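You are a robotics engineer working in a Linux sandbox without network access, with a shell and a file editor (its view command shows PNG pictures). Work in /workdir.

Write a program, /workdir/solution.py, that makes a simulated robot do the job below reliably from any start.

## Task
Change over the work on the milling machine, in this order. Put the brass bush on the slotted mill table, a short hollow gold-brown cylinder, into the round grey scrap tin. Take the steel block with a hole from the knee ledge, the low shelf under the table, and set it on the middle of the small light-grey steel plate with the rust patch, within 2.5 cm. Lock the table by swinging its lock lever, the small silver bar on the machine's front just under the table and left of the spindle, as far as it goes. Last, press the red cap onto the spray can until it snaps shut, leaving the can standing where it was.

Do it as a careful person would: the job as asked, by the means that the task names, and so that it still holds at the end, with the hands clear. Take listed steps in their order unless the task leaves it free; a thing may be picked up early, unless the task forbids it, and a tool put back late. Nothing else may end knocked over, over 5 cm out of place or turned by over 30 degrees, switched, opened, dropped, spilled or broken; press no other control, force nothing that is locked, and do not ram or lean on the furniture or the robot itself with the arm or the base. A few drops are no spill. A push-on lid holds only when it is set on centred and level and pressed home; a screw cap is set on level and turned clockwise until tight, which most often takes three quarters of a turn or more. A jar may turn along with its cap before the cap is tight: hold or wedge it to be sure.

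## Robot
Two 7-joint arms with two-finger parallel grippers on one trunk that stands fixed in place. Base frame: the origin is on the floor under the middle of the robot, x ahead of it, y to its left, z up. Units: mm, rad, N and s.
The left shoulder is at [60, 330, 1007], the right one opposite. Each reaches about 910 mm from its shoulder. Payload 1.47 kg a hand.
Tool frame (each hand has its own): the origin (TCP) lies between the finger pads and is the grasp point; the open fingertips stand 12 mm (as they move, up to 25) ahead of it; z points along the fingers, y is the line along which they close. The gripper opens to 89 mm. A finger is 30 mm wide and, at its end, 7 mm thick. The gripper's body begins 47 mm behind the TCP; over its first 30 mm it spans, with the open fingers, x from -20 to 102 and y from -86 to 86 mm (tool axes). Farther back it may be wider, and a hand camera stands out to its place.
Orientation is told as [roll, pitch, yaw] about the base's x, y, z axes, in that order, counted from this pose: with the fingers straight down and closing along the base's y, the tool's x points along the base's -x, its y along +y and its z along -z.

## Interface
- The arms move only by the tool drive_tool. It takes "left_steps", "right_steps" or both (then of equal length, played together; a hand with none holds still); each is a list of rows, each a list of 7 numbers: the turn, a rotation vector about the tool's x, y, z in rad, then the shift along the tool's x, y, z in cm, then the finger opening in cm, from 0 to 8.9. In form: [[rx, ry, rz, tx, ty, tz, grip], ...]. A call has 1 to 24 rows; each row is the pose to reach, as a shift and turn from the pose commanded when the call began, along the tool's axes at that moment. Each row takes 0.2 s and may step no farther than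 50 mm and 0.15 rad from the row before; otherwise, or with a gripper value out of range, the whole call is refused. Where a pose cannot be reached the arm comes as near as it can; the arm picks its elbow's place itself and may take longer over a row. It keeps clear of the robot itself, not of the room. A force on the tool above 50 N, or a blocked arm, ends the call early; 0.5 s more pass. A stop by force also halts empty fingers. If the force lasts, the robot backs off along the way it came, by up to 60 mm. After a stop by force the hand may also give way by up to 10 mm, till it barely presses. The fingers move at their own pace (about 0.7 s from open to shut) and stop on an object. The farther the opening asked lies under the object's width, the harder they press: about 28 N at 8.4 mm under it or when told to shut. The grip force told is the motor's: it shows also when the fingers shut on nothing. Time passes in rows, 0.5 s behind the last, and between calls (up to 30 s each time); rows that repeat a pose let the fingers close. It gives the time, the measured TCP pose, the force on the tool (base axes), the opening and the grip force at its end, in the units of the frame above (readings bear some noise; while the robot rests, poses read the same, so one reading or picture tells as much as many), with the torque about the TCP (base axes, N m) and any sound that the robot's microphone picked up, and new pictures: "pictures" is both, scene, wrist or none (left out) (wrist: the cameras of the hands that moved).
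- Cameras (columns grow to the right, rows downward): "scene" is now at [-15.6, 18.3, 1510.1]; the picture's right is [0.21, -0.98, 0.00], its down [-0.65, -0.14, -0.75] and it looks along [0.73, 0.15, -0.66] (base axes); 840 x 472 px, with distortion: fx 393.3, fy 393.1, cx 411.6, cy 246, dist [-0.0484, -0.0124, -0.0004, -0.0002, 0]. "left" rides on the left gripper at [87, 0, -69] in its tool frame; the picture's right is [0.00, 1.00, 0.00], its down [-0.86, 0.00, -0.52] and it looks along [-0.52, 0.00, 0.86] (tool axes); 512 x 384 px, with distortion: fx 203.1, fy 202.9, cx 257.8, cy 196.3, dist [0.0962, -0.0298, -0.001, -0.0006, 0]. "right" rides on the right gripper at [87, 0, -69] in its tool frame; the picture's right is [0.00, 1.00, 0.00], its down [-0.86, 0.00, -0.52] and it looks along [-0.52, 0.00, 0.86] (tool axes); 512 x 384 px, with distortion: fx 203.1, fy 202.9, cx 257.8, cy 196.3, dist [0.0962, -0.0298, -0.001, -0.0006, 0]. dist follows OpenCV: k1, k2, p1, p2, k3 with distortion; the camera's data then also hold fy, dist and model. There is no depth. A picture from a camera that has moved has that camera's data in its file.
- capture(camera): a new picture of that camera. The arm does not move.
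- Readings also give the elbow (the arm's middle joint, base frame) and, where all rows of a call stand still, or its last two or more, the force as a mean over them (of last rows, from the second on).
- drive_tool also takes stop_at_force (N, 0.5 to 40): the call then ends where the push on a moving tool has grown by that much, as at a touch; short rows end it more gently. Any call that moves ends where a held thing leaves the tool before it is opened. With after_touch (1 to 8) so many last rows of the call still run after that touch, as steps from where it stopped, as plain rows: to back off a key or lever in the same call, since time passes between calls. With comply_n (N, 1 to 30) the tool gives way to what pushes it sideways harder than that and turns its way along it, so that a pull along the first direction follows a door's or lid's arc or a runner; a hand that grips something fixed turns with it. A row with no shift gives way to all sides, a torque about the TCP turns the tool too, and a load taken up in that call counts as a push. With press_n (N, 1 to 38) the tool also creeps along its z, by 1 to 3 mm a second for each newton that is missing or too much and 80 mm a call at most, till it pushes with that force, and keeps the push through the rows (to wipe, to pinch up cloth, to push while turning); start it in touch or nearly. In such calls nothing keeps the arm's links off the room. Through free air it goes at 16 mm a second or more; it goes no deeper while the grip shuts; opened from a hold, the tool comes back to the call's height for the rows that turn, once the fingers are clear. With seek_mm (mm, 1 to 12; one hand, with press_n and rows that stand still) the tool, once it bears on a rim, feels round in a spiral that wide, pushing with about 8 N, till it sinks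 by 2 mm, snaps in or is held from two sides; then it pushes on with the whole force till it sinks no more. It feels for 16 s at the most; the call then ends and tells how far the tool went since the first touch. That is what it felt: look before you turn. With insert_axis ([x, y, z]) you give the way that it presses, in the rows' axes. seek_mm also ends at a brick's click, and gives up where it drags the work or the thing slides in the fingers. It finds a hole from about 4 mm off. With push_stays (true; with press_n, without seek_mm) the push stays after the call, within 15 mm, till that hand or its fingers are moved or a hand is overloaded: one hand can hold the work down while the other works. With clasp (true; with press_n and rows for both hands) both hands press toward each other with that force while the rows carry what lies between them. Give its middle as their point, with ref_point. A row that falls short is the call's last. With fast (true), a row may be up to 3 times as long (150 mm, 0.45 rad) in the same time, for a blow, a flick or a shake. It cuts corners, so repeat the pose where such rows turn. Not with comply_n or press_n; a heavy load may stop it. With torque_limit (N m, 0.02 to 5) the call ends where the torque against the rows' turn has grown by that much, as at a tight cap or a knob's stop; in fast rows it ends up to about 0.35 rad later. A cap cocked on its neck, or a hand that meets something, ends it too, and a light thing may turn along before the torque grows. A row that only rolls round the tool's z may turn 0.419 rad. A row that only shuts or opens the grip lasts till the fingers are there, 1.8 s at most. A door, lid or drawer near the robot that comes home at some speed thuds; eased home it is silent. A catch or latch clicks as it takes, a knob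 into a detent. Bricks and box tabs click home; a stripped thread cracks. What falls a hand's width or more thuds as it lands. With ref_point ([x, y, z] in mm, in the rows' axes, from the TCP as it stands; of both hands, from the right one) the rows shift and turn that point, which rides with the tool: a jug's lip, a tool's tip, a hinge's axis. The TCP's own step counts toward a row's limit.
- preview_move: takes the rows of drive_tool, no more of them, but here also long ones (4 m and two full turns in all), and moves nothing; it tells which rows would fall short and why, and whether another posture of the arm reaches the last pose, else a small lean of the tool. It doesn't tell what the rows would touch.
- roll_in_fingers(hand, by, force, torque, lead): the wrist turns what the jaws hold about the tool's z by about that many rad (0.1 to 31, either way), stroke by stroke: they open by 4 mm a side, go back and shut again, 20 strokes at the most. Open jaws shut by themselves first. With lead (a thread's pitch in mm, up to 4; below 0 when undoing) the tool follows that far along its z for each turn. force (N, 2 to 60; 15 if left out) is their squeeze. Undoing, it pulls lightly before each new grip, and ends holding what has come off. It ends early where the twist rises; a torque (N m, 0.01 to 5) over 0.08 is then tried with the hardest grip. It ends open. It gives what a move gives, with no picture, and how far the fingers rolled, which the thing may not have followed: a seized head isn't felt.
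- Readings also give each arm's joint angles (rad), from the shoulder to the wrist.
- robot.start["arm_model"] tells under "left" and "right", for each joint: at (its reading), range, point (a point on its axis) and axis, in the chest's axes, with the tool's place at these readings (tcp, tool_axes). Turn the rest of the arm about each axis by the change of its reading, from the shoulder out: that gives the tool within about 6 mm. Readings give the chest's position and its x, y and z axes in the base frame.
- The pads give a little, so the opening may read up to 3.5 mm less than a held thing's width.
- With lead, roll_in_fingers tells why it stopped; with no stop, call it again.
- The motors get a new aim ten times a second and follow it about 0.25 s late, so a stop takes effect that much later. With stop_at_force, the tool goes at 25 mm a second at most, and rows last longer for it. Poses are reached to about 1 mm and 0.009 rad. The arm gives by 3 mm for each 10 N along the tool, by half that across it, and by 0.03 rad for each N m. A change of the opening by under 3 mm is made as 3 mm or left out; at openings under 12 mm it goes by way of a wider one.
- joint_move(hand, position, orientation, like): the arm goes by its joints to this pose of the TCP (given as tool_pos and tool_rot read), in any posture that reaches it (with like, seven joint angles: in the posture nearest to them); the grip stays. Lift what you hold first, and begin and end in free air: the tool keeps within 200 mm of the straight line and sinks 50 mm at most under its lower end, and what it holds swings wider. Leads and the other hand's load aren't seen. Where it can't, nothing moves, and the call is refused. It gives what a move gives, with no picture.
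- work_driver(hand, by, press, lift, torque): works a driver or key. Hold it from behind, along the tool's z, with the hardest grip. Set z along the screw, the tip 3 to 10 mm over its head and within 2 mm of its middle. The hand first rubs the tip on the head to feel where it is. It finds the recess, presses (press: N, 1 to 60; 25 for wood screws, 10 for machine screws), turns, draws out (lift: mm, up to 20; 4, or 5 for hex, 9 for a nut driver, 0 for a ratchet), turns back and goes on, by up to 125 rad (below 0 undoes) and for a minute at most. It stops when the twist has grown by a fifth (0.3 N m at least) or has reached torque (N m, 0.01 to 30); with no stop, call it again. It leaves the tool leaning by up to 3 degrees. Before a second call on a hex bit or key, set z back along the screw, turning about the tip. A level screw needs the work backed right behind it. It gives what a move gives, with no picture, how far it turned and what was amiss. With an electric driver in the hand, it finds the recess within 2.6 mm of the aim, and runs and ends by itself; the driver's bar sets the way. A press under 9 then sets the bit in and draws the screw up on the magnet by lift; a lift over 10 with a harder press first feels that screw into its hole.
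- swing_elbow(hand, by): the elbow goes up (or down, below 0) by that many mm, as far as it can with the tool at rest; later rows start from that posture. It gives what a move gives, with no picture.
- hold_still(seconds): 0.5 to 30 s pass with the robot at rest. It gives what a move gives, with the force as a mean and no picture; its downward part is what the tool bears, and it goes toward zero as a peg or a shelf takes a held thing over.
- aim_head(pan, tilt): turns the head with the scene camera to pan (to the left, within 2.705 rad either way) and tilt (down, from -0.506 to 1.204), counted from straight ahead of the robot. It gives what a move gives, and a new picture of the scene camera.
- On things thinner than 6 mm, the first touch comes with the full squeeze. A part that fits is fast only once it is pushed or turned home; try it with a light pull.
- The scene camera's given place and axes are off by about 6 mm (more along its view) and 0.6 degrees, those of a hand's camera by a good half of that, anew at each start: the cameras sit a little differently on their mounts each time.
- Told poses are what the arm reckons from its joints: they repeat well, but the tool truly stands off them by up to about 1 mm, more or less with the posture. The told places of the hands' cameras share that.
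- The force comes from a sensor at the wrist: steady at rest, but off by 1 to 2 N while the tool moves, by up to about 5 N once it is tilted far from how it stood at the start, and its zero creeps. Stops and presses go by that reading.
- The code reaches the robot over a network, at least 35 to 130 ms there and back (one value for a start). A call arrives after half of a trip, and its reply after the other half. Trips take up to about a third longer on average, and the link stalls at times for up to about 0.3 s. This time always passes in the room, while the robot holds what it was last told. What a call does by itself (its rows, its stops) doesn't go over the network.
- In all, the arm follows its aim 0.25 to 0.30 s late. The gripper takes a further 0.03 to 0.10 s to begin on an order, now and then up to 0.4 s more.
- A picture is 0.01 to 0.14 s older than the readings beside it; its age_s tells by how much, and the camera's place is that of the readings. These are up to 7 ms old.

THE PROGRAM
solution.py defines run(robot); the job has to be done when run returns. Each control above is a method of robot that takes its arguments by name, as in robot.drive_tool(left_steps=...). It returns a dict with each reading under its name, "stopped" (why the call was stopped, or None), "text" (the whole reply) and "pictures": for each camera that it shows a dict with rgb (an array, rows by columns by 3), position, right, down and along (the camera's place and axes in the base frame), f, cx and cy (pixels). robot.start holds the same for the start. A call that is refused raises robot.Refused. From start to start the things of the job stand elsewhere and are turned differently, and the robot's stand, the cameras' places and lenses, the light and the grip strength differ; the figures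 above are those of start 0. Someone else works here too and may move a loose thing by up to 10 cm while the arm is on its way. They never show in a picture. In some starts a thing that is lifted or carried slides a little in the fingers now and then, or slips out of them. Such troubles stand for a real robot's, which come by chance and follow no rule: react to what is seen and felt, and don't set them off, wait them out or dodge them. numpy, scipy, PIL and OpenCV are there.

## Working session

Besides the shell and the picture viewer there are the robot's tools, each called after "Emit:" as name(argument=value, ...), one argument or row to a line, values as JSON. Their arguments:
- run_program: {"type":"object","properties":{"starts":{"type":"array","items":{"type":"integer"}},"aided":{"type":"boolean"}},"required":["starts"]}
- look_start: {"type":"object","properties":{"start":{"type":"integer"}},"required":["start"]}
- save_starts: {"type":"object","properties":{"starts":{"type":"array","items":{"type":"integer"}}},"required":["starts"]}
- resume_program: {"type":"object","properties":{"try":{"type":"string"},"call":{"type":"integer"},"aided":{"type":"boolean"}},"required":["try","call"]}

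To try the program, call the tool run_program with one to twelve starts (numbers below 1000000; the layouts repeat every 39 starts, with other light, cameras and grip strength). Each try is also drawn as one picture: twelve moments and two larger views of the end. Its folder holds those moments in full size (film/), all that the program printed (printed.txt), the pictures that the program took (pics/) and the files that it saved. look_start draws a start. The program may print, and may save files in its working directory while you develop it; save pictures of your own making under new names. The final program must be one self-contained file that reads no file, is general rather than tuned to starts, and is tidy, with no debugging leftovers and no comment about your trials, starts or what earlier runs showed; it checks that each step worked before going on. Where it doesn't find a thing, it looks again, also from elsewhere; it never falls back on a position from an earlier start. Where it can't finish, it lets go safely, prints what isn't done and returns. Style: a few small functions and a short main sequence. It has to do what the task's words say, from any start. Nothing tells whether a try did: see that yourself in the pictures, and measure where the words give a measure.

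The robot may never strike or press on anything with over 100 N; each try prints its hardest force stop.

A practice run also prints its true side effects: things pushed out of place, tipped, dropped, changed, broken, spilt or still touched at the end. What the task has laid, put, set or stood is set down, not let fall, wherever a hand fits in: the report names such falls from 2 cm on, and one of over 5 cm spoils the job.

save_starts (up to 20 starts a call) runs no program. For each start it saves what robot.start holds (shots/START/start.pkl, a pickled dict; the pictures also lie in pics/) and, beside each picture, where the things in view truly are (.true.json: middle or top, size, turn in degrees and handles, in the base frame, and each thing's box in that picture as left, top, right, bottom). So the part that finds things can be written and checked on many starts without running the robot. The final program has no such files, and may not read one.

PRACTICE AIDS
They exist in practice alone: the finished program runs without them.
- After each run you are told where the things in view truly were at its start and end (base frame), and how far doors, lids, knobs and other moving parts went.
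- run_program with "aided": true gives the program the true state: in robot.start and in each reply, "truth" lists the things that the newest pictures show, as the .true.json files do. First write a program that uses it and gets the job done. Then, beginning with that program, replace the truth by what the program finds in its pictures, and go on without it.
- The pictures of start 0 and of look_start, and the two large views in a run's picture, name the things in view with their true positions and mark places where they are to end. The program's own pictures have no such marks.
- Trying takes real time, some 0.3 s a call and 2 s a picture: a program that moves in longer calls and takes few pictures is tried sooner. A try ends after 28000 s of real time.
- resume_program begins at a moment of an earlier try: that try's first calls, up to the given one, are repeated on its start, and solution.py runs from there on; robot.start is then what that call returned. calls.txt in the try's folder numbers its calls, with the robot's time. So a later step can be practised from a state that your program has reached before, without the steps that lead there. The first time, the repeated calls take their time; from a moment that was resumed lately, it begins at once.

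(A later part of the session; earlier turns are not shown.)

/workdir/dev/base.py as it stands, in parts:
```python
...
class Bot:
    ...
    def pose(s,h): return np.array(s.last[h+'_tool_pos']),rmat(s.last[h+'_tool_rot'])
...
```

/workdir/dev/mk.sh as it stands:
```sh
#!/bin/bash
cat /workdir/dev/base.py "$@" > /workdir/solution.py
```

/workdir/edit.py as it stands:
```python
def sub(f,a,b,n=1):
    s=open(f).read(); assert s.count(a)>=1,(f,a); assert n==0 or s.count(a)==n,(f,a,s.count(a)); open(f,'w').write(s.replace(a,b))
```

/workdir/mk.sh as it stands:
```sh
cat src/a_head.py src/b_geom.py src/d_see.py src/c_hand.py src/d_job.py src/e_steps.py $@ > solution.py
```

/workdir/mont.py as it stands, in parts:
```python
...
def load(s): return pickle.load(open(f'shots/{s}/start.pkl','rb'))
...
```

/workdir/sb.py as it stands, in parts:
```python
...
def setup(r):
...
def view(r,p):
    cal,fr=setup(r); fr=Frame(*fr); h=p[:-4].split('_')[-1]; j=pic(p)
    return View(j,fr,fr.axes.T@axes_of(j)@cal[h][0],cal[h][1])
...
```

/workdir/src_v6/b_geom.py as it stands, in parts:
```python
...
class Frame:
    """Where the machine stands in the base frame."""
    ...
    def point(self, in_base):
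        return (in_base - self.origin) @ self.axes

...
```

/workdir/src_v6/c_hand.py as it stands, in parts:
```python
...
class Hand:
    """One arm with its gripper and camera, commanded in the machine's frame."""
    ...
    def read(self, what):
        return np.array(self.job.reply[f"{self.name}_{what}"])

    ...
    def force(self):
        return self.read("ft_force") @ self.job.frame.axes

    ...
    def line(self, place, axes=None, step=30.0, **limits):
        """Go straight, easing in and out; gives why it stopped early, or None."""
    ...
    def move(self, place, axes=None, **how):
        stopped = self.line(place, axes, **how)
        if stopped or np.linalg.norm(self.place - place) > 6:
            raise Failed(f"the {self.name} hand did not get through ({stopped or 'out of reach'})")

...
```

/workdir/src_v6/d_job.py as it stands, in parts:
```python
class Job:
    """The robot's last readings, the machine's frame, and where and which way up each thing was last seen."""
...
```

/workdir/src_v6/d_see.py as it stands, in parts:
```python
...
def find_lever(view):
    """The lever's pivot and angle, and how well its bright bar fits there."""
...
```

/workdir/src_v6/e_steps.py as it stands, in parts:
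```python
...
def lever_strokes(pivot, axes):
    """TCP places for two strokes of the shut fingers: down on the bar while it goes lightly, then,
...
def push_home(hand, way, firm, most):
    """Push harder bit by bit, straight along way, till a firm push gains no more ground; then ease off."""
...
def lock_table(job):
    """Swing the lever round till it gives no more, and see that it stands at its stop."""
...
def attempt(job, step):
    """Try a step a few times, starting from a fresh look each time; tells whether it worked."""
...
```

```bash
cd /workdir && cat > dev/lev.py <<'E'


np.set_printoptions(suppress=True, linewidth=200)
_drive=Hand.drive; _see=see_lever; PIV=[]
def see_lever(hand):
    r=_see(hand); print('lever',r[0].round(1),round(math.degrees(r[1]),1)); PIV[:]=[r[0]]; return r
def drive(self,poses,**k):
    r=_drive(self,poses,**k)
    if PIV: print(self.name[0],len(poses),'aim',(poses[-1][0]-PIV[0]).round(1),'at',(self.place-PIV[0]).round(1),'F',self.force.round(0),r or '')
    return r
Hand.drive=drive
def run(robot):
    job=Job(robot)
    if attempt(job,find_work) and attempt(job,scrap_bush) and attempt(job,set_block):
        try: lock_table(job)
        except Failed as e: print(e)
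E
sh mk.sh dev/lev.py
```

```text
(no output)
```

Emit:
run_program(
  starts=[449],
)

```text
start 449: the program ran to its end; ended at 207 s after 120 calls; force stops 0; side effects: none; picture: runs/051_start449/film.png
truly, at the start (base frame, mm): blind bush middle [643.0, -298.0, 978.0], turned -135.0 degrees; scrap tin middle [825.0, -264.0, 970.0], turned -48.0 degrees; half-chamfered steel block middle [465.0, -231.0, 746.0], turned -121.0 degrees; steel plate middle [643.0, -298.0, 948.0], turned -135.0 degrees; table lock lever middle [520.0, -286.0, 815.0], turned to 0.0 degrees (shut 0.0, open 70.0); penetrating oil can middle [298.0, -620.0, 1021.0], turned -94.0 degrees; quill lock lever middle [421.0, -560.0, 1332.0], turned to 0.0 degrees (shut 0.0, open 80.0); quill middle [534.0, -491.0, 1292.0], slid to -0.0 (shut 0.0, open 60.0); spindle middle [534.0, -491.0, 1168.0], turned to 0.0 degrees (shut 0.0, open 360.0); lid middle [336.0, -520.0, 963.0], turned -135.0 degrees
truly, at the end (base frame, mm): blind bush middle [822.0, -266.0, 974.0], turned -132.0 degrees; scrap tin middle [822.0, -266.0, 970.0], turned -48.0 degrees; half-chamfered steel block middle [642.0, -298.0, 974.0], turned -86.0 degrees; steel plate middle [643.0, -298.0, 948.0], turned -135.0 degrees; table lock lever middle [525.0, -282.0, 806.0], turned to 70.0 degrees (shut 0.0, open 70.0); penetrating oil can middle [298.0, -620.0, 1021.0], turned -94.0 degrees; mill table middle [533.0, -456.0, 911.0], slid to 0.0 (shut -60.0, open 60.0); spindle middle [534.0, -491.0, 1168.0], turned to 0.0 degrees (shut 0.0, open 360.0); lid middle [336.0, -520.0, 963.0], turned -135.0 degrees; quill middle [534.0, -491.0, 1292.0], slid to -0.0 (shut 0.0, open 60.0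); flat file middle [252.0, -783.0, 947.0], turned -139.0 degrees; saddle middle [524.0, -488.0, 806.0], slid to 0.0 (shut -20.0, open 40.0); raw steel block middle [-330.0, -858.0, 922.0], turned -134.0 degrees; orange air gun trigger middle [341.0, -389.0, 738.0], turned to -0.0 degrees (shut 0.0, open 14.0); air blow gun middle [354.0, -356.0, 739.0], turned -139.0 degrees; raw steel block middle [-392.0, -796.0, 922.0], turned -143.0 degrees
truly, parts that move: table lock lever turns from 0 (shut) to 70 (open) degrees: 0 at the start, 0 to 70 on the way, 70 at the end; quill lock lever turns from 0 (shut) to 80 (open) degrees: 0 at the start, 0 to 0 on the way, 0 at the end; quill slides from 0 (shut) to 60 (open) mm: -0 at the start, -0 to -0 on the way, -0 at the end; spindle turns from 0 (shut) to 360 (open) degrees: 0 at the start, 0 to 0 on the way, 0 at the end; mill table slides from -60 (shut) to 60 (open) mm: 0 at the start, 0 to 0 on the way, 0 at the end; saddle lock lever turns from 0 (shut) to 70 (open) degrees: 0 at the start, 0 to 0 on the way, 0 at the end; orange air gun trigger turns from 0 (shut) to 14 (open) degrees: -0 at the start, -0 to -0 on the way, -0 at the end; saddle slides from -20 (shut) to 40 (open) mm: 0 at the start, 0 to 0 on the way, 0 at the end
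lever [-155.   141.8  815. ] -1.1
l 4 aim [-24.1 -52.3  32.3] at [-23.9 -52.6  32.5] F [-1. -1. -0.] 
l 1 aim [-24.1 -54.1  23.5] at [-23.1 -53.5  23.8] F [-1. -0.  0.] 
l 1 aim [-24.1 -54.3  14.5] at [-23.4 -53.9  18.4] F [-1. -0.  4.] 
l 1 aim [-24.1 -52.9   5.6] at [-23.7 -53.1   6.2] F [1. 0. 5.] 
l 1 aim [-24.1 -49.8  -2.9] at [-24.1 -50.6  -2.5] F [ 2. -1.  4.] 
l 1 aim [-24.1 -45.4 -10.8] at [-24.5 -46.2 -11.5] F [ 1. -2.  5.] 
l 1 aim [-24.1 -39.5 -17.7] at [-25.1 -43.  -16.1] F [-1. -4.  7.] 
l 2 aim [-28.3 -62.7 -22.1] at [-29.3 -58.3 -28. ] F [-1. -0.  0.] 
l 1 aim [-28.3 -62.7 -36.1] at [-28.1 -62.1 -35.8] F [-1. -0.  0.] 
l 1 aim [-28.1 -59.1 -37.1] at [-28.6 -59.3 -37.4] F [-1. -1. -0.] 
l 1 aim [-28.5 -56.3 -38.8] at [-28.3 -56.6 -38.5] F [-1. -0.  0.] 
l 1 aim [-28.3 -53.5 -39.7] at [-28.4 -54.9 -39.2] F [-1. -3.  1.] 
l 1 aim [-28.4 -51.9 -40.5] at [-28.7 -54.7 -39.7] F [-1. -5.  2.] 
l 1 aim [-28.7 -51.7 -40.9] at [-28.9 -54.7 -39.9] F [-2. -8.  4.] 
l 1 aim [-29.3 -51.5 -40.9] at [-29.4 -53.3 -41.3] F [ -0. -10.   4.] 
l 1 aim [-29.2 -50.4 -42.8] at [-29.6 -52.4 -42.3] F [  0. -12.   3.] 
l 1 aim [-29.3 -49.6 -44.1] at [-30.  -51.1 -43.9] F [ -2. -13.   4.] 
l 1 aim [-30.2 -48.2 -45.5] at [-30.  -49.2 -45.7] F [ -1. -15.   5.] 
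l 1 aim [-30.1 -46.3 -47.3] at [-30.3 -47.8 -46.4] F [ -1. -16.   5.] 
l 1 aim [-30.3 -44.9 -48.1] at [-30.4 -46.6 -47.5] F [ -1. -17.   6.] 
l 1 aim [-30.3 -43.7 -49.1] at [-30.6 -44.9 -48.9] F [ -1. -19.   7.] 
l 1 aim [-30.6 -42.  -50.5] at [-30.6 -43.5 -49.9] F [  0. -20.   6.] 
l 1 aim [-30.3 -40.7 -51.7] at [-31.1 -41.9 -51.4] F [ -0. -21.   7.] 
l 1 aim [-30.9 -39.1 -53.1] at [-31.2 -40.3 -52.3] F [ -2. -23.   8.] 
l 1 aim [-31.5 -37.4 -53.9] at [-31.7 -38.5 -53.6] F [ -1. -24.   9.] 
l 1 aim [-31.5 -35.6 -55.2] at [-31.7 -35.6 -55.4] F [ -2. -23.   9.] 
l 1 aim [-31.9 -32.7 -57. ] at [-31.6 -34.1 -56.2] F [ -2. -26.  10.] 
l 1 aim [-31.9 -31.1 -57.5] at [-32.  -33.1 -56.4] F [  1. -28.  11.] 
l 1 aim [-31.4 -30.2 -57.9] at [-32.  -32.  -57.1] F [ -1. -28.  11.] 
l 1 aim [-32.2 -29.1 -58.6] at [-32.2 -31.8 -57.1] F [ -1. -32.  15.] 
l 2 aim [-32.4 -50.8 -48.4] at [-32.2 -32.1 -57.1] F [ -4. -14.   4.] 
l 2 aim [-28.3 -62.7 -36.1] at [-24.3 -49.3 -37.2] F [-1. -0. -0.] 
l 5 aim [-99.1 -49.1  12.3] at [-99.2 -49.2  12.3] F [-1. -1.  0.] 
lever [-154.6  142.4  815. ] 70.8
l 2 aim [-85.4 -18.4  12.3] at [-84.8 -18.7  12.7] F [-1. -1.  0.] 
l 13 aim [-85.4 -18.4 255. ] at [-84.1 -18.3 254.5] F [-1. -1. -0.]
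```

```bash
cd /workdir && cp final_v4.py solution.py; cat runs/051_start449/printed.txt
```

```text
lever [-155.   141.8  815. ] -1.1
l 4 aim [-24.1 -52.3  32.3] at [-23.9 -52.6  32.5] F [-1. -1. -0.] 
l 1 aim [-24.1 -54.1  23.5] at [-23.1 -53.5  23.8] F [-1. -0.  0.] 
l 1 aim [-24.1 -54.3  14.5] at [-23.4 -53.9  18.4] F [-1. -0.  4.] 
l 1 aim [-24.1 -52.9   5.6] at [-23.7 -53.1   6.2] F [1. 0. 5.] 
l 1 aim [-24.1 -49.8  -2.9] at [-24.1 -50.6  -2.5] F [ 2. -1.  4.] 
l 1 aim [-24.1 -45.4 -10.8] at [-24.5 -46.2 -11.5] F [ 1. -2.  5.] 
l 1 aim [-24.1 -39.5 -17.7] at [-25.1 -43.  -16.1] F [-1. -4.  7.] 
l 2 aim [-28.3 -62.7 -22.1] at [-29.3 -58.3 -28. ] F [-1. -0.  0.] 
l 1 aim [-28.3 -62.7 -36.1] at [-28.1 -62.1 -35.8] F [-1. -0.  0.] 
l 1 aim [-28.1 -59.1 -37.1] at [-28.6 -59.3 -37.4] F [-1. -1. -0.] 
l 1 aim [-28.5 -56.3 -38.8] at [-28.3 -56.6 -38.5] F [-1. -0.  0.] 
l 1 aim [-28.3 -53.5 -39.7] at [-28.4 -54.9 -39.2] F [-1. -3.  1.] 
l 1 aim [-28.4 -51.9 -40.5] at [-28.7 -54.7 -39.7] F [-1. -5.  2.] 
l 1 aim [-28.7 -51.7 -40.9] at [-28.9 -54.7 -39.9] F [-2. -8.  4.] 
l 1 aim [-29.3 -51.5 -40.9] at [-29.4 -53.3 -41.3] F [ -0. -10.   4.] 
l 1 aim [-29.2 -50.4 -42.8] at [-29.6 -52.4 -42.3] F [  0. -12.   3.] 
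l 1 aim [-29.3 -49.6 -44.1] at [-30.  -51.1 -43.9] F [ -2. -13.   4.] 
l 1 aim [-30.2 -48.2 -45.5] at [-30.  -49.2 -45.7] F [ -1. -15.   5.] 
l 1 aim [-30.1 -46.3 -47.3] at [-30.3 -47.8 -46.4] F [ -1. -16.   5.] 
l 1 aim [-30.3 -44.9 -48.1] at [-30.4 -46.6 -47.5] F [ -1. -17.   6.] 
l 1 aim [-30.3 -43.7 -49.1] at [-30.6 -44.9 -48.9] F [ -1. -19.   7.] 
l 1 aim [-30.6 -42.  -50.5] at [-30.6 -43.5 -49.9] F [  0. -20.   6.] 
l 1 aim [-30.3 -40.7 -51.7] at [-31.1 -41.9 -51.4] F [ -0. -21.   7.] 
l 1 aim [-30.9 -39.1 -53.1] at [-31.2 -40.3 -52.3] F [ -2. -23.   8.] 
l 1 aim [-31.5 -37.4 -53.9] at [-31.7 -38.5 -53.6] F [ -1. -24.   9.] 
l 1 aim [-31.5 -35.6 -55.2] at [-31.7 -35.6 -55.4] F [ -2. -23.   9.] 
l 1 aim [-31.9 -32.7 -57. ] at [-31.6 -34.1 -56.2] F [ -2. -26.  10.] 
l 1 aim [-31.9 -31.1 -57.5] at [-32.  -33.1 -56.4] F [  1. -28.  11.] 
l 1 aim [-31.4 -30.2 -57.9] at [-32.  -32.  -57.1] F [ -1. -28.  11.] 
l 1 aim [-32.2 -29.1 -58.6] at [-32.2 -31.8 -57.1] F [ -1. -32.  15.] 
l 2 aim [-32.4 -50.8 -48.4] at [-32.2 -32.1 -57.1] F [ -4. -14.   4.] 
l 2 aim [-28.3 -62.7 -36.1] at [-24.3 -49.3 -37.2] F [-1. -0. -0.] 
l 5 aim [-99.1 -49.1  12.3] at [-99.2 -49.2  12.3] F [-1. -1.  0.] 
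lever [-154.6  142.4  815. ] 70.8
l 2 aim [-85.4 -18.4  12.3] at [-84.8 -18.7  12.7] F [-1. -1.  0.] 
l 13 aim [-85.4 -18.4 255. ] at [-84.1 -18.3 254.5] F [-1. -1. -0.] 
```

Emit:
save_starts(
  starts=[449],
)

```text
shots/449: start.pkl, pics/000_scene.true.json, pics/000_right.true.json, pics/000_left.true.json
```

```bash
cd /workdir && export OMP_NUM_THREADS=1 && sed -n 70,92p runs/049_start449/calls.txt | tr '\n' ';'; echo; ls runs/049_start449/pics | tr '\n' ' '; python - <<'E'
import sb,glob,math
r='runs/049_start449'
print(sb.setup(r)[1])
for p in sorted(glob.glob(r+'/pics/*left.png'))[-6:]:
    v=sb.view(r,p); pose,f=sb.find_lever(v); print(p,pose[:3].round(1),round(math.degrees(pose[3]),1),round(float(f),2))
E
```

```text
70 140.1 s joint_move;71 141.9 s drive_tool;72 142.0 s capture;73 150.0 s joint_move;74 151.6 s joint_move;75 153.2 s joint_move;76 154.8 s joint_move;77 156.1 s joint_move;78 158.7 s joint_move;79 160.4 s joint_move;80 162.8 s joint_move;81 164.9 s drive_tool;82 167.9 s drive_tool;83 169.1 s drive_tool;84 169.2 s capture;85 173.0 s drive_tool;86 174.6 s drive_tool;87 175.5 s drive_tool;88 176.3 s drive_tool;89 177.2 s drive_tool;90 178.0 s drive_tool;91 178.8 s drive_tool;92 180.7 s drive_tool;
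000_left.json 000_left.png 000_right.json 000_right.png 000_scene.json 000_scene.png 001_left.json 001_left.png 002_right.json 002_right.png 012_right.json 012_right.png 024_right.json 024_right.png 031_right.json 031_right.png 039_right.json 039_right.png 042_right.json 042_right.png 043_right.json 043_right.png 054_right.json 054_right.png 058_right.json 058_right.png 062_right.json 062_right.png 069_right.json 069_right.png 077_right.json 077_right.png 080_right.json 080_right.png 081_right.json 081_right.png 092_right.json 092_right.png 107_left.json 107_left.png 155_left.json 155_left.png 194_left.json 194_left.png 209_right.json 209_right.png 219_right.json 219_right.png 227_right.json 227_right.png 229_right.json 229_right.png 230_right.json 230_right.png 241_right.json 241_right.png (np.float64(544.0049778396749), np.float64(-490.83376420704263), np.float64(-0.7630000000000036))
runs/049_start449/pics/000_left.png [-153.6  141.6  815. ] 4.0 0.81
runs/049_start449/pics/001_left.png [-154.2  141.   815. ] 4.0 0.8
runs/049_start449/pics/107_left.png [-159.7  142.6  815. ] -1.0 0.95
runs/049_start449/pics/155_left.png [-158.4  144.   815. ] 57.6 0.77
runs/049_start449/pics/194_left.png [-159.   142.9  815. ] 71.2 0.92
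```

```bash
cd /workdir && cat > dev/lev2.py <<'E'


import pickle
class Proxy:
    def __init__(s,robot,start): s._r=robot; s.start=start
    def __getattr__(s,k): return getattr(s._r,k)
np.set_printoptions(suppress=True, linewidth=200)
_drive=Hand.drive; PIV=np.array([-159.7,142.6,815.])
def drive(self,poses,**k):
    r=_drive(self,poses,**k)
    print((self.place-PIV).round(1),'F',self.force.round(0),r or '')
    return r
Hand.drive=drive
def run(robot):
    job=Job(Proxy(robot,pickle.load(open('/workdir/shots/449/start.pkl','rb')))); job.reply=robot.start
    job.frame=Frame(544.005,-490.834,-0.763); hand=job.hands[0]; hand.opening=0
    axes=hand.axes; print(axes[:,2].round(2), (hand.place-PIV).round(1))
    light, stiff = lever_strokes(PIV, axes)
    beside = stiff[0] - [0, 12, 0]
    push_home(hand, np.array([0, 0.92, -0.39]), firm=33, most=43)
    hand.line(beside, axes)
E
sh mk.sh dev/lev2.py
```

```text
(no output)
```

Emit:
resume_program(
  try="049_start449",
  call=93,
)

```text
start 449: the program ran to its end; ended at 204 s after 24 calls; force stops 0; side effects: none; picture: runs/053_start449/film.png
truly, at the start (base frame, mm): blind bush middle [643.0, -298.0, 978.0], turned -135.0 degrees; scrap tin middle [825.0, -264.0, 970.0], turned -48.0 degrees; half-chamfered steel block middle [465.0, -231.0, 746.0], turned -121.0 degrees; steel plate middle [643.0, -298.0, 948.0], turned -135.0 degrees; table lock lever middle [520.0, -286.0, 815.0], turned to 0.0 degrees (shut 0.0, open 70.0); penetrating oil can middle [298.0, -620.0, 1021.0], turned -94.0 degrees; quill lock lever middle [421.0, -560.0, 1332.0], turned to 0.0 degrees (shut 0.0, open 80.0); quill middle [534.0, -491.0, 1292.0], slid to -0.0 (shut 0.0, open 60.0);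 spindle middle [534.0, -491.0, 1168.0], turned to 0.0 degrees (shut 0.0, open 360.0); lid middle [336.0, -520.0, 963.0], turned -135.0 degrees
truly, at the end (base frame, mm): blind bush middle [825.0, -265.0, 974.0], turned -132.0 degrees; scrap tin middle [822.0, -265.0, 970.0], turned -49.0 degrees; half-chamfered steel block middle [641.0, -298.0, 974.0], turned -87.0 degrees; steel plate middle [643.0, -298.0, 948.0], turned -135.0 degrees; table lock lever middle [525.0, -282.0, 806.0], turned to 70.0 degrees (shut 0.0, open 70.0); penetrating oil can middle [298.0, -620.0, 1021.0], turned -94.0 degrees; orange air gun trigger middle [341.0, -389.0, 738.0], turned to -0.0 degrees (shut 0.0, open 14.0); air blow gun middle [354.0, -356.0, 739.0], turned -139.0 degrees; saddle middle [524.0, -488.0, 806.0], slid to 0.0 (shut -20.0, open 40.0); mill table middle [533.0, -456.0, 911.0], slid to 0.0 (shut -60.0, open 60.0); cross feed handwheel middle [306.0, -268.0, 645.0], turned to 0.0 degrees (shut 0.0, open 360.0); saddle lock lever middle [277.0, -520.0, 805.0], turned to 0.0 degrees (shut 0.0, open 70.0); lid middle [336.0, -520.0, 963.0], turned -135.0 degrees; flat file middle [252.0, -783.0, 947.0], turned -139.0 degrees; raw steel block middle [-330.0, -858.0, 922.0], turned -134.0 degrees; raw steel block middle [-392.0, -796.0, 922.0], turned -143.0 degrees
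truly, parts that move: table lock lever turns from 0 (shut) to 70 (open) degrees: 0 at the start, 0 to 70 on the way, 70 at the end; quill lock lever turns from 0 (shut) to 80 (open) degrees: 0 at the start, 0 to 0 on the way, 0 at the end; quill slides from 0 (shut) to 60 (open) mm: -0 at the start, -0 to -0 on the way, -0 at the end; spindle turns from 0 (shut) to 360 (open) degrees: 0 at the start, 0 to 0 on the way, 0 at the end; mill table slides from -60 (shut) to 60 (open) mm: 0 at the start, 0 to 0 on the way, 0 at the end; saddle lock lever turns from 0 (shut) to 70 (open) degrees: 0 at the start, 0 to 0 on the way, 0 at the end; orange air gun trigger turns from 0 (shut) to 14 (open) degrees: -0 at the start, -0 to -0 on the way, -0 at the end; saddle slides from -20 (shut) to 40 (open) mm: 0 at the start, 0 to 0 on the way, 0 at the end
[ 0.91 -0.31 -0.28] [-28.7 -63.  -36.1]
[-28.2 -59.2 -37.1] F [-1. -1.  0.] 
[-28.4 -56.3 -38.2] F [-1. -0.  0.] 
[-28.3 -54.4 -39.1] F [-1. -1.  0.] 
[-28.8 -54.3 -39.8] F [-1. -4.  2.] 
[-29.4 -53.8 -40.5] F [-0. -8.  2.] 
[-29.4 -53.5 -40.8] F [ -1. -10.   3.] 
[-29.8 -52.4 -42.1] F [ -0. -12.   3.] 
[-29.7 -51.1 -43.5] F [ -0. -13.   4.] 
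[-30.1 -49.8 -44.3] F [  0. -14.   4.] 
[-30.1 -48.1 -45.9] F [ -2. -15.   6.] 
[-30.6 -46.7 -47.4] F [ -0. -17.   6.] 
[-30.5 -45.  -48.6] F [ -1. -19.   6.] 
[-30.8 -43.7 -49.7] F [ -1. -20.   6.] 
[-31.1 -42.  -51.3] F [ -1. -20.   8.] 
[-31.3 -40.7 -52. ] F [ -2. -22.   8.] 
[-31.8 -39.1 -53.4] F [ -1. -23.   8.] 
[-31.8 -36.9 -54.8] F [ -2. -24.   9.] 
[-31.9 -33.5 -56.5] F [ -1. -23.   8.] 
[-32.1 -32.5 -57. ] F [ -2. -25.  12.] 
[-32.1 -31.8 -57.3] F [  1. -28.  12.] 
[-31.9 -31.3 -57.5] F [  1. -31.  14.] 
[-31.9 -31.2 -57.5] F [ -1. -33.  16.] 
[-31.9 -31.5 -57.5] F [ -6. -14.   2.] 
[-22.7 -47.6 -37. ] F [-1. -0.  0.]
```

```bash
cd /workdir && cp final_v4.py solution.py
```

```text
(no output)
```

```bash
cd /workdir && cat > dev/lev3.py <<'E'


def run(robot):
    fr=Frame(544.005,-490.834,-0.763); s=robot.start
    print((fr.point(np.array(s['left_tool_pos']))-[-159.7,142.6,815.]).round(1),(np.array(s['left_ft_force'])@fr.axes).round(0),s['stopped'])
E
sh mk.sh dev/lev3.py
```

```text
(no output)
```

Emit:
resume_program(
  try="049_start449",
  call=118,
)

```text
start 449: the program ran to its end; ended at 203 s after 0 calls; force stops 0; side effects: table lock is still touched; picture: runs/054_start449/film.png
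truly, at the start (base frame, mm): blind bush middle [643.0, -298.0, 978.0], turned -135.0 degrees; scrap tin middle [825.0, -264.0, 970.0], turned -48.0 degrees; half-chamfered steel block middle [465.0, -231.0, 746.0], turned -121.0 degrees; steel plate middle [643.0, -298.0, 948.0], turned -135.0 degrees; table lock lever middle [520.0, -286.0, 815.0], turned to 0.0 degrees (shut 0.0, open 70.0); penetrating oil can middle [298.0, -620.0, 1021.0], turned -94.0 degrees; quill lock lever middle [421.0, -560.0, 1332.0], turned to 0.0 degrees (shut 0.0, open 80.0); quill middle [534.0, -491.0, 1292.0], slid to -0.0 (shut 0.0, open 60.0); spindle middle [534.0, -491.0, 1168.0], turned to 0.0 degrees (shut 0.0, open 360.0); lid middle [336.0, -520.0, 963.0], turned -135.0 degrees
truly, at the end (base frame, mm): blind bush middle [825.0, -265.0, 974.0], turned -132.0 degrees; scrap tin middle [822.0, -265.0, 970.0], turned -49.0 degrees; half-chamfered steel block middle [641.0, -298.0, 974.0], turned -87.0 degrees; steel plate middle [643.0, -298.0, 948.0], turned -135.0 degrees; table lock lever middle [525.0, -282.0, 806.0], turned to 70.0 degrees (shut 0.0, open 70.0); penetrating oil can middle [298.0, -620.0, 1021.0], turned -94.0 degrees; orange air gun trigger middle [341.0, -389.0, 738.0], turned to -0.0 degrees (shut 0.0, open 14.0); air blow gun middle [354.0, -356.0, 739.0], turned -139.0 degrees; cross feed handwheel middle [306.0, -268.0, 645.0], turned to 0.0 degrees (shut 0.0, open 360.0); saddle middle [524.0, -488.0, 806.0], slid to 0.0 (shut -20.0, open 40.0); mill table middle [533.0, -456.0, 911.0], slid to 0.0 (shut -60.0, open 60.0); saddle lock lever middle [277.0, -520.0, 805.0], turned to 0.0 degrees (shut 0.0, open 70.0); lid middle [336.0,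 -520.0, 963.0], turned -135.0 degrees; flat file middle [252.0, -783.0, 947.0], turned -139.0 degrees; raw steel block middle [-330.0, -858.0, 922.0], turned -134.0 degrees; raw steel block middle [-392.0, -796.0, 922.0], turned -143.0 degrees
truly, parts that move: table lock lever turns from 0 (shut) to 70 (open) degrees: 0 at the start, 0 to 70 on the way, 70 at the end; quill lock lever turns from 0 (shut) to 80 (open) degrees: 0 at the start, 0 to 0 on the way, 0 at the end; quill slides from 0 (shut) to 60 (open) mm: -0 at the start, -0 to -0 on the way, -0 at the end; spindle turns from 0 (shut) to 360 (open) degrees: 0 at the start, 0 to 0 on the way, 0 at the end; orange air gun trigger turns from 0 (shut) to 14 (open) degrees: -0 at the start, -0 to -0 on the way, -0 at the end; saddle slides from -20 (shut) to 40 (open) mm: 0 at the start, 0 to 0 on the way, 0 at the end; cross feed handwheel turns from 0 (shut) to 360 (open) degrees: 0 at the start, 0 to 0 on the way, 0 at the end; mill table slides from -60 (shut) to 60 (open) mm: 0 at the start, 0 to 0 on the way, 0 at the end
[-32.7 -21.  -62.4] [ -1. -33.  13.] None
```

Emit:
resume_program(
  try="049_start449",
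  call=120,
)

```text
start 449: the program ran to its end; ended at 205 s after 0 calls; force stops 0; side effects: table lock is still touched; picture: runs/055_start449/film.png
truly, at the start (base frame, mm): blind bush middle [643.0, -298.0, 978.0], turned -135.0 degrees; scrap tin middle [825.0, -264.0, 970.0], turned -48.0 degrees; half-chamfered steel block middle [465.0, -231.0, 746.0], turned -121.0 degrees; steel plate middle [643.0, -298.0, 948.0], turned -135.0 degrees; table lock lever middle [520.0, -286.0, 815.0], turned to 0.0 degrees (shut 0.0, open 70.0); penetrating oil can middle [298.0, -620.0, 1021.0], turned -94.0 degrees; quill lock lever middle [421.0, -560.0, 1332.0], turned to 0.0 degrees (shut 0.0, open 80.0); quill middle [534.0, -491.0, 1292.0], slid to -0.0 (shut 0.0, open 60.0); spindle middle [534.0, -491.0, 1168.0], turned to 0.0 degrees (shut 0.0, open 360.0); lid middle [336.0, -520.0, 963.0], turned -135.0 degrees
truly, at the end (base frame, mm): blind bush middle [825.0, -265.0, 974.0], turned -132.0 degrees; scrap tin middle [822.0, -265.0, 970.0], turned -49.0 degrees; half-chamfered steel block middle [641.0, -298.0, 974.0], turned -87.0 degrees; steel plate middle [643.0, -298.0, 948.0], turned -135.0 degrees; table lock lever middle [524.0, -282.0, 806.0], turned to 66.3 degrees (shut 0.0, open 70.0); penetrating oil can middle [298.0, -620.0, 1021.0], turned -94.0 degrees; orange air gun trigger middle [341.0, -389.0, 738.0], turned to -0.0 degrees (shut 0.0, open 14.0); air blow gun middle [354.0, -356.0, 739.0], turned -139.0 degrees; cross feed handwheel middle [306.0, -268.0, 645.0], turned to 0.0 degrees (shut 0.0, open 360.0); saddle middle [524.0, -488.0, 806.0], slid to 0.0 (shut -20.0, open 40.0); mill table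 middle [533.0, -456.0, 911.0], slid to 0.0 (shut -60.0, open 60.0); saddle lock lever middle [277.0, -520.0, 805.0], turned to 0.0 degrees (shut 0.0, open 70.0); lid middle [336.0, -520.0, 963.0], turned -135.0 degrees; flat file middle [252.0, -783.0, 947.0], turned -139.0 degrees; raw steel block middle [-330.0, -858.0, 922.0], turned -134.0 degrees; raw steel block middle [-392.0, -796.0, 922.0], turned -143.0 degrees
truly, parts that move: table lock lever turns from 0 (shut) to 70 (open) degrees: 0 at the start, 0 to 70 on the way, 66.3 at the end; quill lock lever turns from 0 (shut) to 80 (open) degrees: 0 at the start, 0 to 0 on the way, 0 at the end; quill slides from 0 (shut) to 60 (open) mm: -0 at the start, -0 to -0 on the way, -0 at the end; spindle turns from 0 (shut) to 360 (open) degrees: 0 at the start, 0 to 0 on the way, 0 at the end; orange air gun trigger turns from 0 (shut) to 14 (open) degrees: -0 at the start, -0 to -0 on the way, -0 at the end; cross feed handwheel turns from 0 (shut) to 360 (open) degrees: 0 at the start, 0 to 0 on the way, 0 at the end; saddle slides from -20 (shut) to 40 (open) mm: 0 at the start, 0 to 0 on the way, 0 at the end; mill table slides from -60 (shut) to 60 (open) mm: 0 at the start, 0 to 0 on the way, 0 at the end
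[-31.9 -30.5 -58.1] [-24.  21. -16.] None
```

```bash
cd /workdir && cp final_v4.py solution.py
```

```text
(no output)
```

```bash
cd /workdir && python - <<'E'
from edit import sub
sub('src/e_steps.py','''    push_home(hand, np.array([0, 0.92, -0.39]), firm=33, most=43)
    hand.line(beside, axes)
''','''    push_home(hand, np.array([0, 0.92, -0.39]), firm=33, most=43)
    hand.line(hand.place - [30, 0, 0], axes, step=10)  # out along its axle, so as not to drag it back
''')
s=open('dev/lev2.py').read()
s=s[:s.index("    light, stiff")]+'''    hand.line(hand.place - [30, 0, 0], axes, step=10)
    hand.move(PIV+[-99,-49,12],axes)
'''
open('dev/lev4.py','w').write(s)
E
sh mk.sh dev/lev4.py
```

```text
(no output)
```

Emit:
resume_program(
  try="049_start449",
  call=119,
)

```text
start 449: the program ran to its end; ended at 209 s after 2 calls; force stops 0; side effects: none; picture: runs/056_start449/film.png
truly, at the start (base frame, mm): blind bush middle [643.0, -298.0, 978.0], turned -135.0 degrees; scrap tin middle [825.0, -264.0, 970.0], turned -48.0 degrees; half-chamfered steel block middle [465.0, -231.0, 746.0], turned -121.0 degrees; steel plate middle [643.0, -298.0, 948.0], turned -135.0 degrees; table lock lever middle [520.0, -286.0, 815.0], turned to 0.0 degrees (shut 0.0, open 70.0); penetrating oil can middle [298.0, -620.0, 1021.0], turned -94.0 degrees; quill lock lever middle [421.0, -560.0, 1332.0], turned to 0.0 degrees (shut 0.0, open 80.0); quill middle [534.0, -491.0, 1292.0], slid to -0.0 (shut 0.0, open 60.0); spindle middle [534.0, -491.0, 1168.0], turned to 0.0 degrees (shut 0.0, open 360.0); lid middle [336.0, -520.0, 963.0], turned -135.0 degrees
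truly, at the end (base frame, mm): blind bush middle [825.0, -265.0, 974.0], turned -132.0 degrees; scrap tin middle [822.0, -265.0, 970.0], turned -49.0 degrees; half-chamfered steel block middle [641.0, -298.0, 974.0], turned -87.0 degrees; steel plate middle [643.0, -298.0, 948.0], turned -135.0 degrees; table lock lever middle [525.0, -282.0, 806.0], turned to 70.0 degrees (shut 0.0, open 70.0); penetrating oil can middle [298.0, -620.0, 1021.0], turned -94.0 degrees; orange air gun trigger middle [341.0, -389.0, 738.0], turned to -0.0 degrees (shut 0.0, open 14.0); air blow gun middle [354.0, -356.0, 739.0], turned -139.0 degrees; cross feed handwheel middle [306.0, -268.0, 645.0], turned to 0.0 degrees (shut 0.0, open 360.0); mill table middle [533.0, -456.0, 911.0], slid to 0.0 (shut -60.0, open 60.0); saddle middle [524.0, -488.0, 806.0], slid to 0.0 (shut -20.0, open 40.0); saddle lock lever middle [277.0, -520.0, 805.0], turned to 0.0 degrees (shut 0.0, open 70.0); lid middle [336.0, -520.0, 963.0], turned -135.0 degrees; flat file middle [252.0, -783.0, 947.0], turned -139.0 degrees; raw steel block middle [-330.0, -858.0, 922.0], turned -134.0 degrees; raw steel block middle [-392.0, -796.0, 922.0], turned -143.0 degrees
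truly, parts that move: table lock lever turns from 0 (shut) to 70 (open) degrees: 0 at the start, 0 to 70 on the way, 70 at the end; quill lock lever turns from 0 (shut) to 80 (open) degrees: 0 at the start, 0 to 0 on the way, 0 at the end; quill slides from 0 (shut) to 60 (open) mm: -0 at the start, -0 to -0 on the way, -0 at the end; spindle turns from 0 (shut) to 360 (open) degrees: 0 at the start, 0 to 0 on the way, 0 at the end; orange air gun trigger turns from 0 (shut) to 14 (open) degrees: -0 at the start, -0 to -0 on the way, -0 at the end; cross feed handwheel turns from 0 (shut) to 360 (open) degrees: 0 at the start, 0 to 0 on the way, 0 at the end; saddle slides from -20 (shut) to 40 (open) mm: 0 at the start, 0 to 0 on the way, 0 at the end; mill table slides from -60 (shut) to 60 (open) mm: 0 at the start, 0 to 0 on the way, 0 at the end
[ 0.9  -0.34 -0.28] [-32.8 -21.7 -62.4]
[-56.4  -8.9 -64.8] F [-1. -1. -0.] 
[-100.   -48.7   12.4] F [-1. -0. -0.]
```

```bash
cd /workdir && cp final_v4.py solution.py
```

```text
(no output)
```

```bash
cd /workdir && sh mk.sh && cp solution.py final_v5.py && rm -rf src_v7 && cp -r src src_v7 && awk 'length>120' solution.py | wc -l && diff final_v4.py solution.py
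```

```text
0
1004c1004
<     hand.line(beside, axes)
---
>     hand.line(hand.place - [30, 0, 0], axes, step=10)  # out along its axle, so as not to drag it back
```

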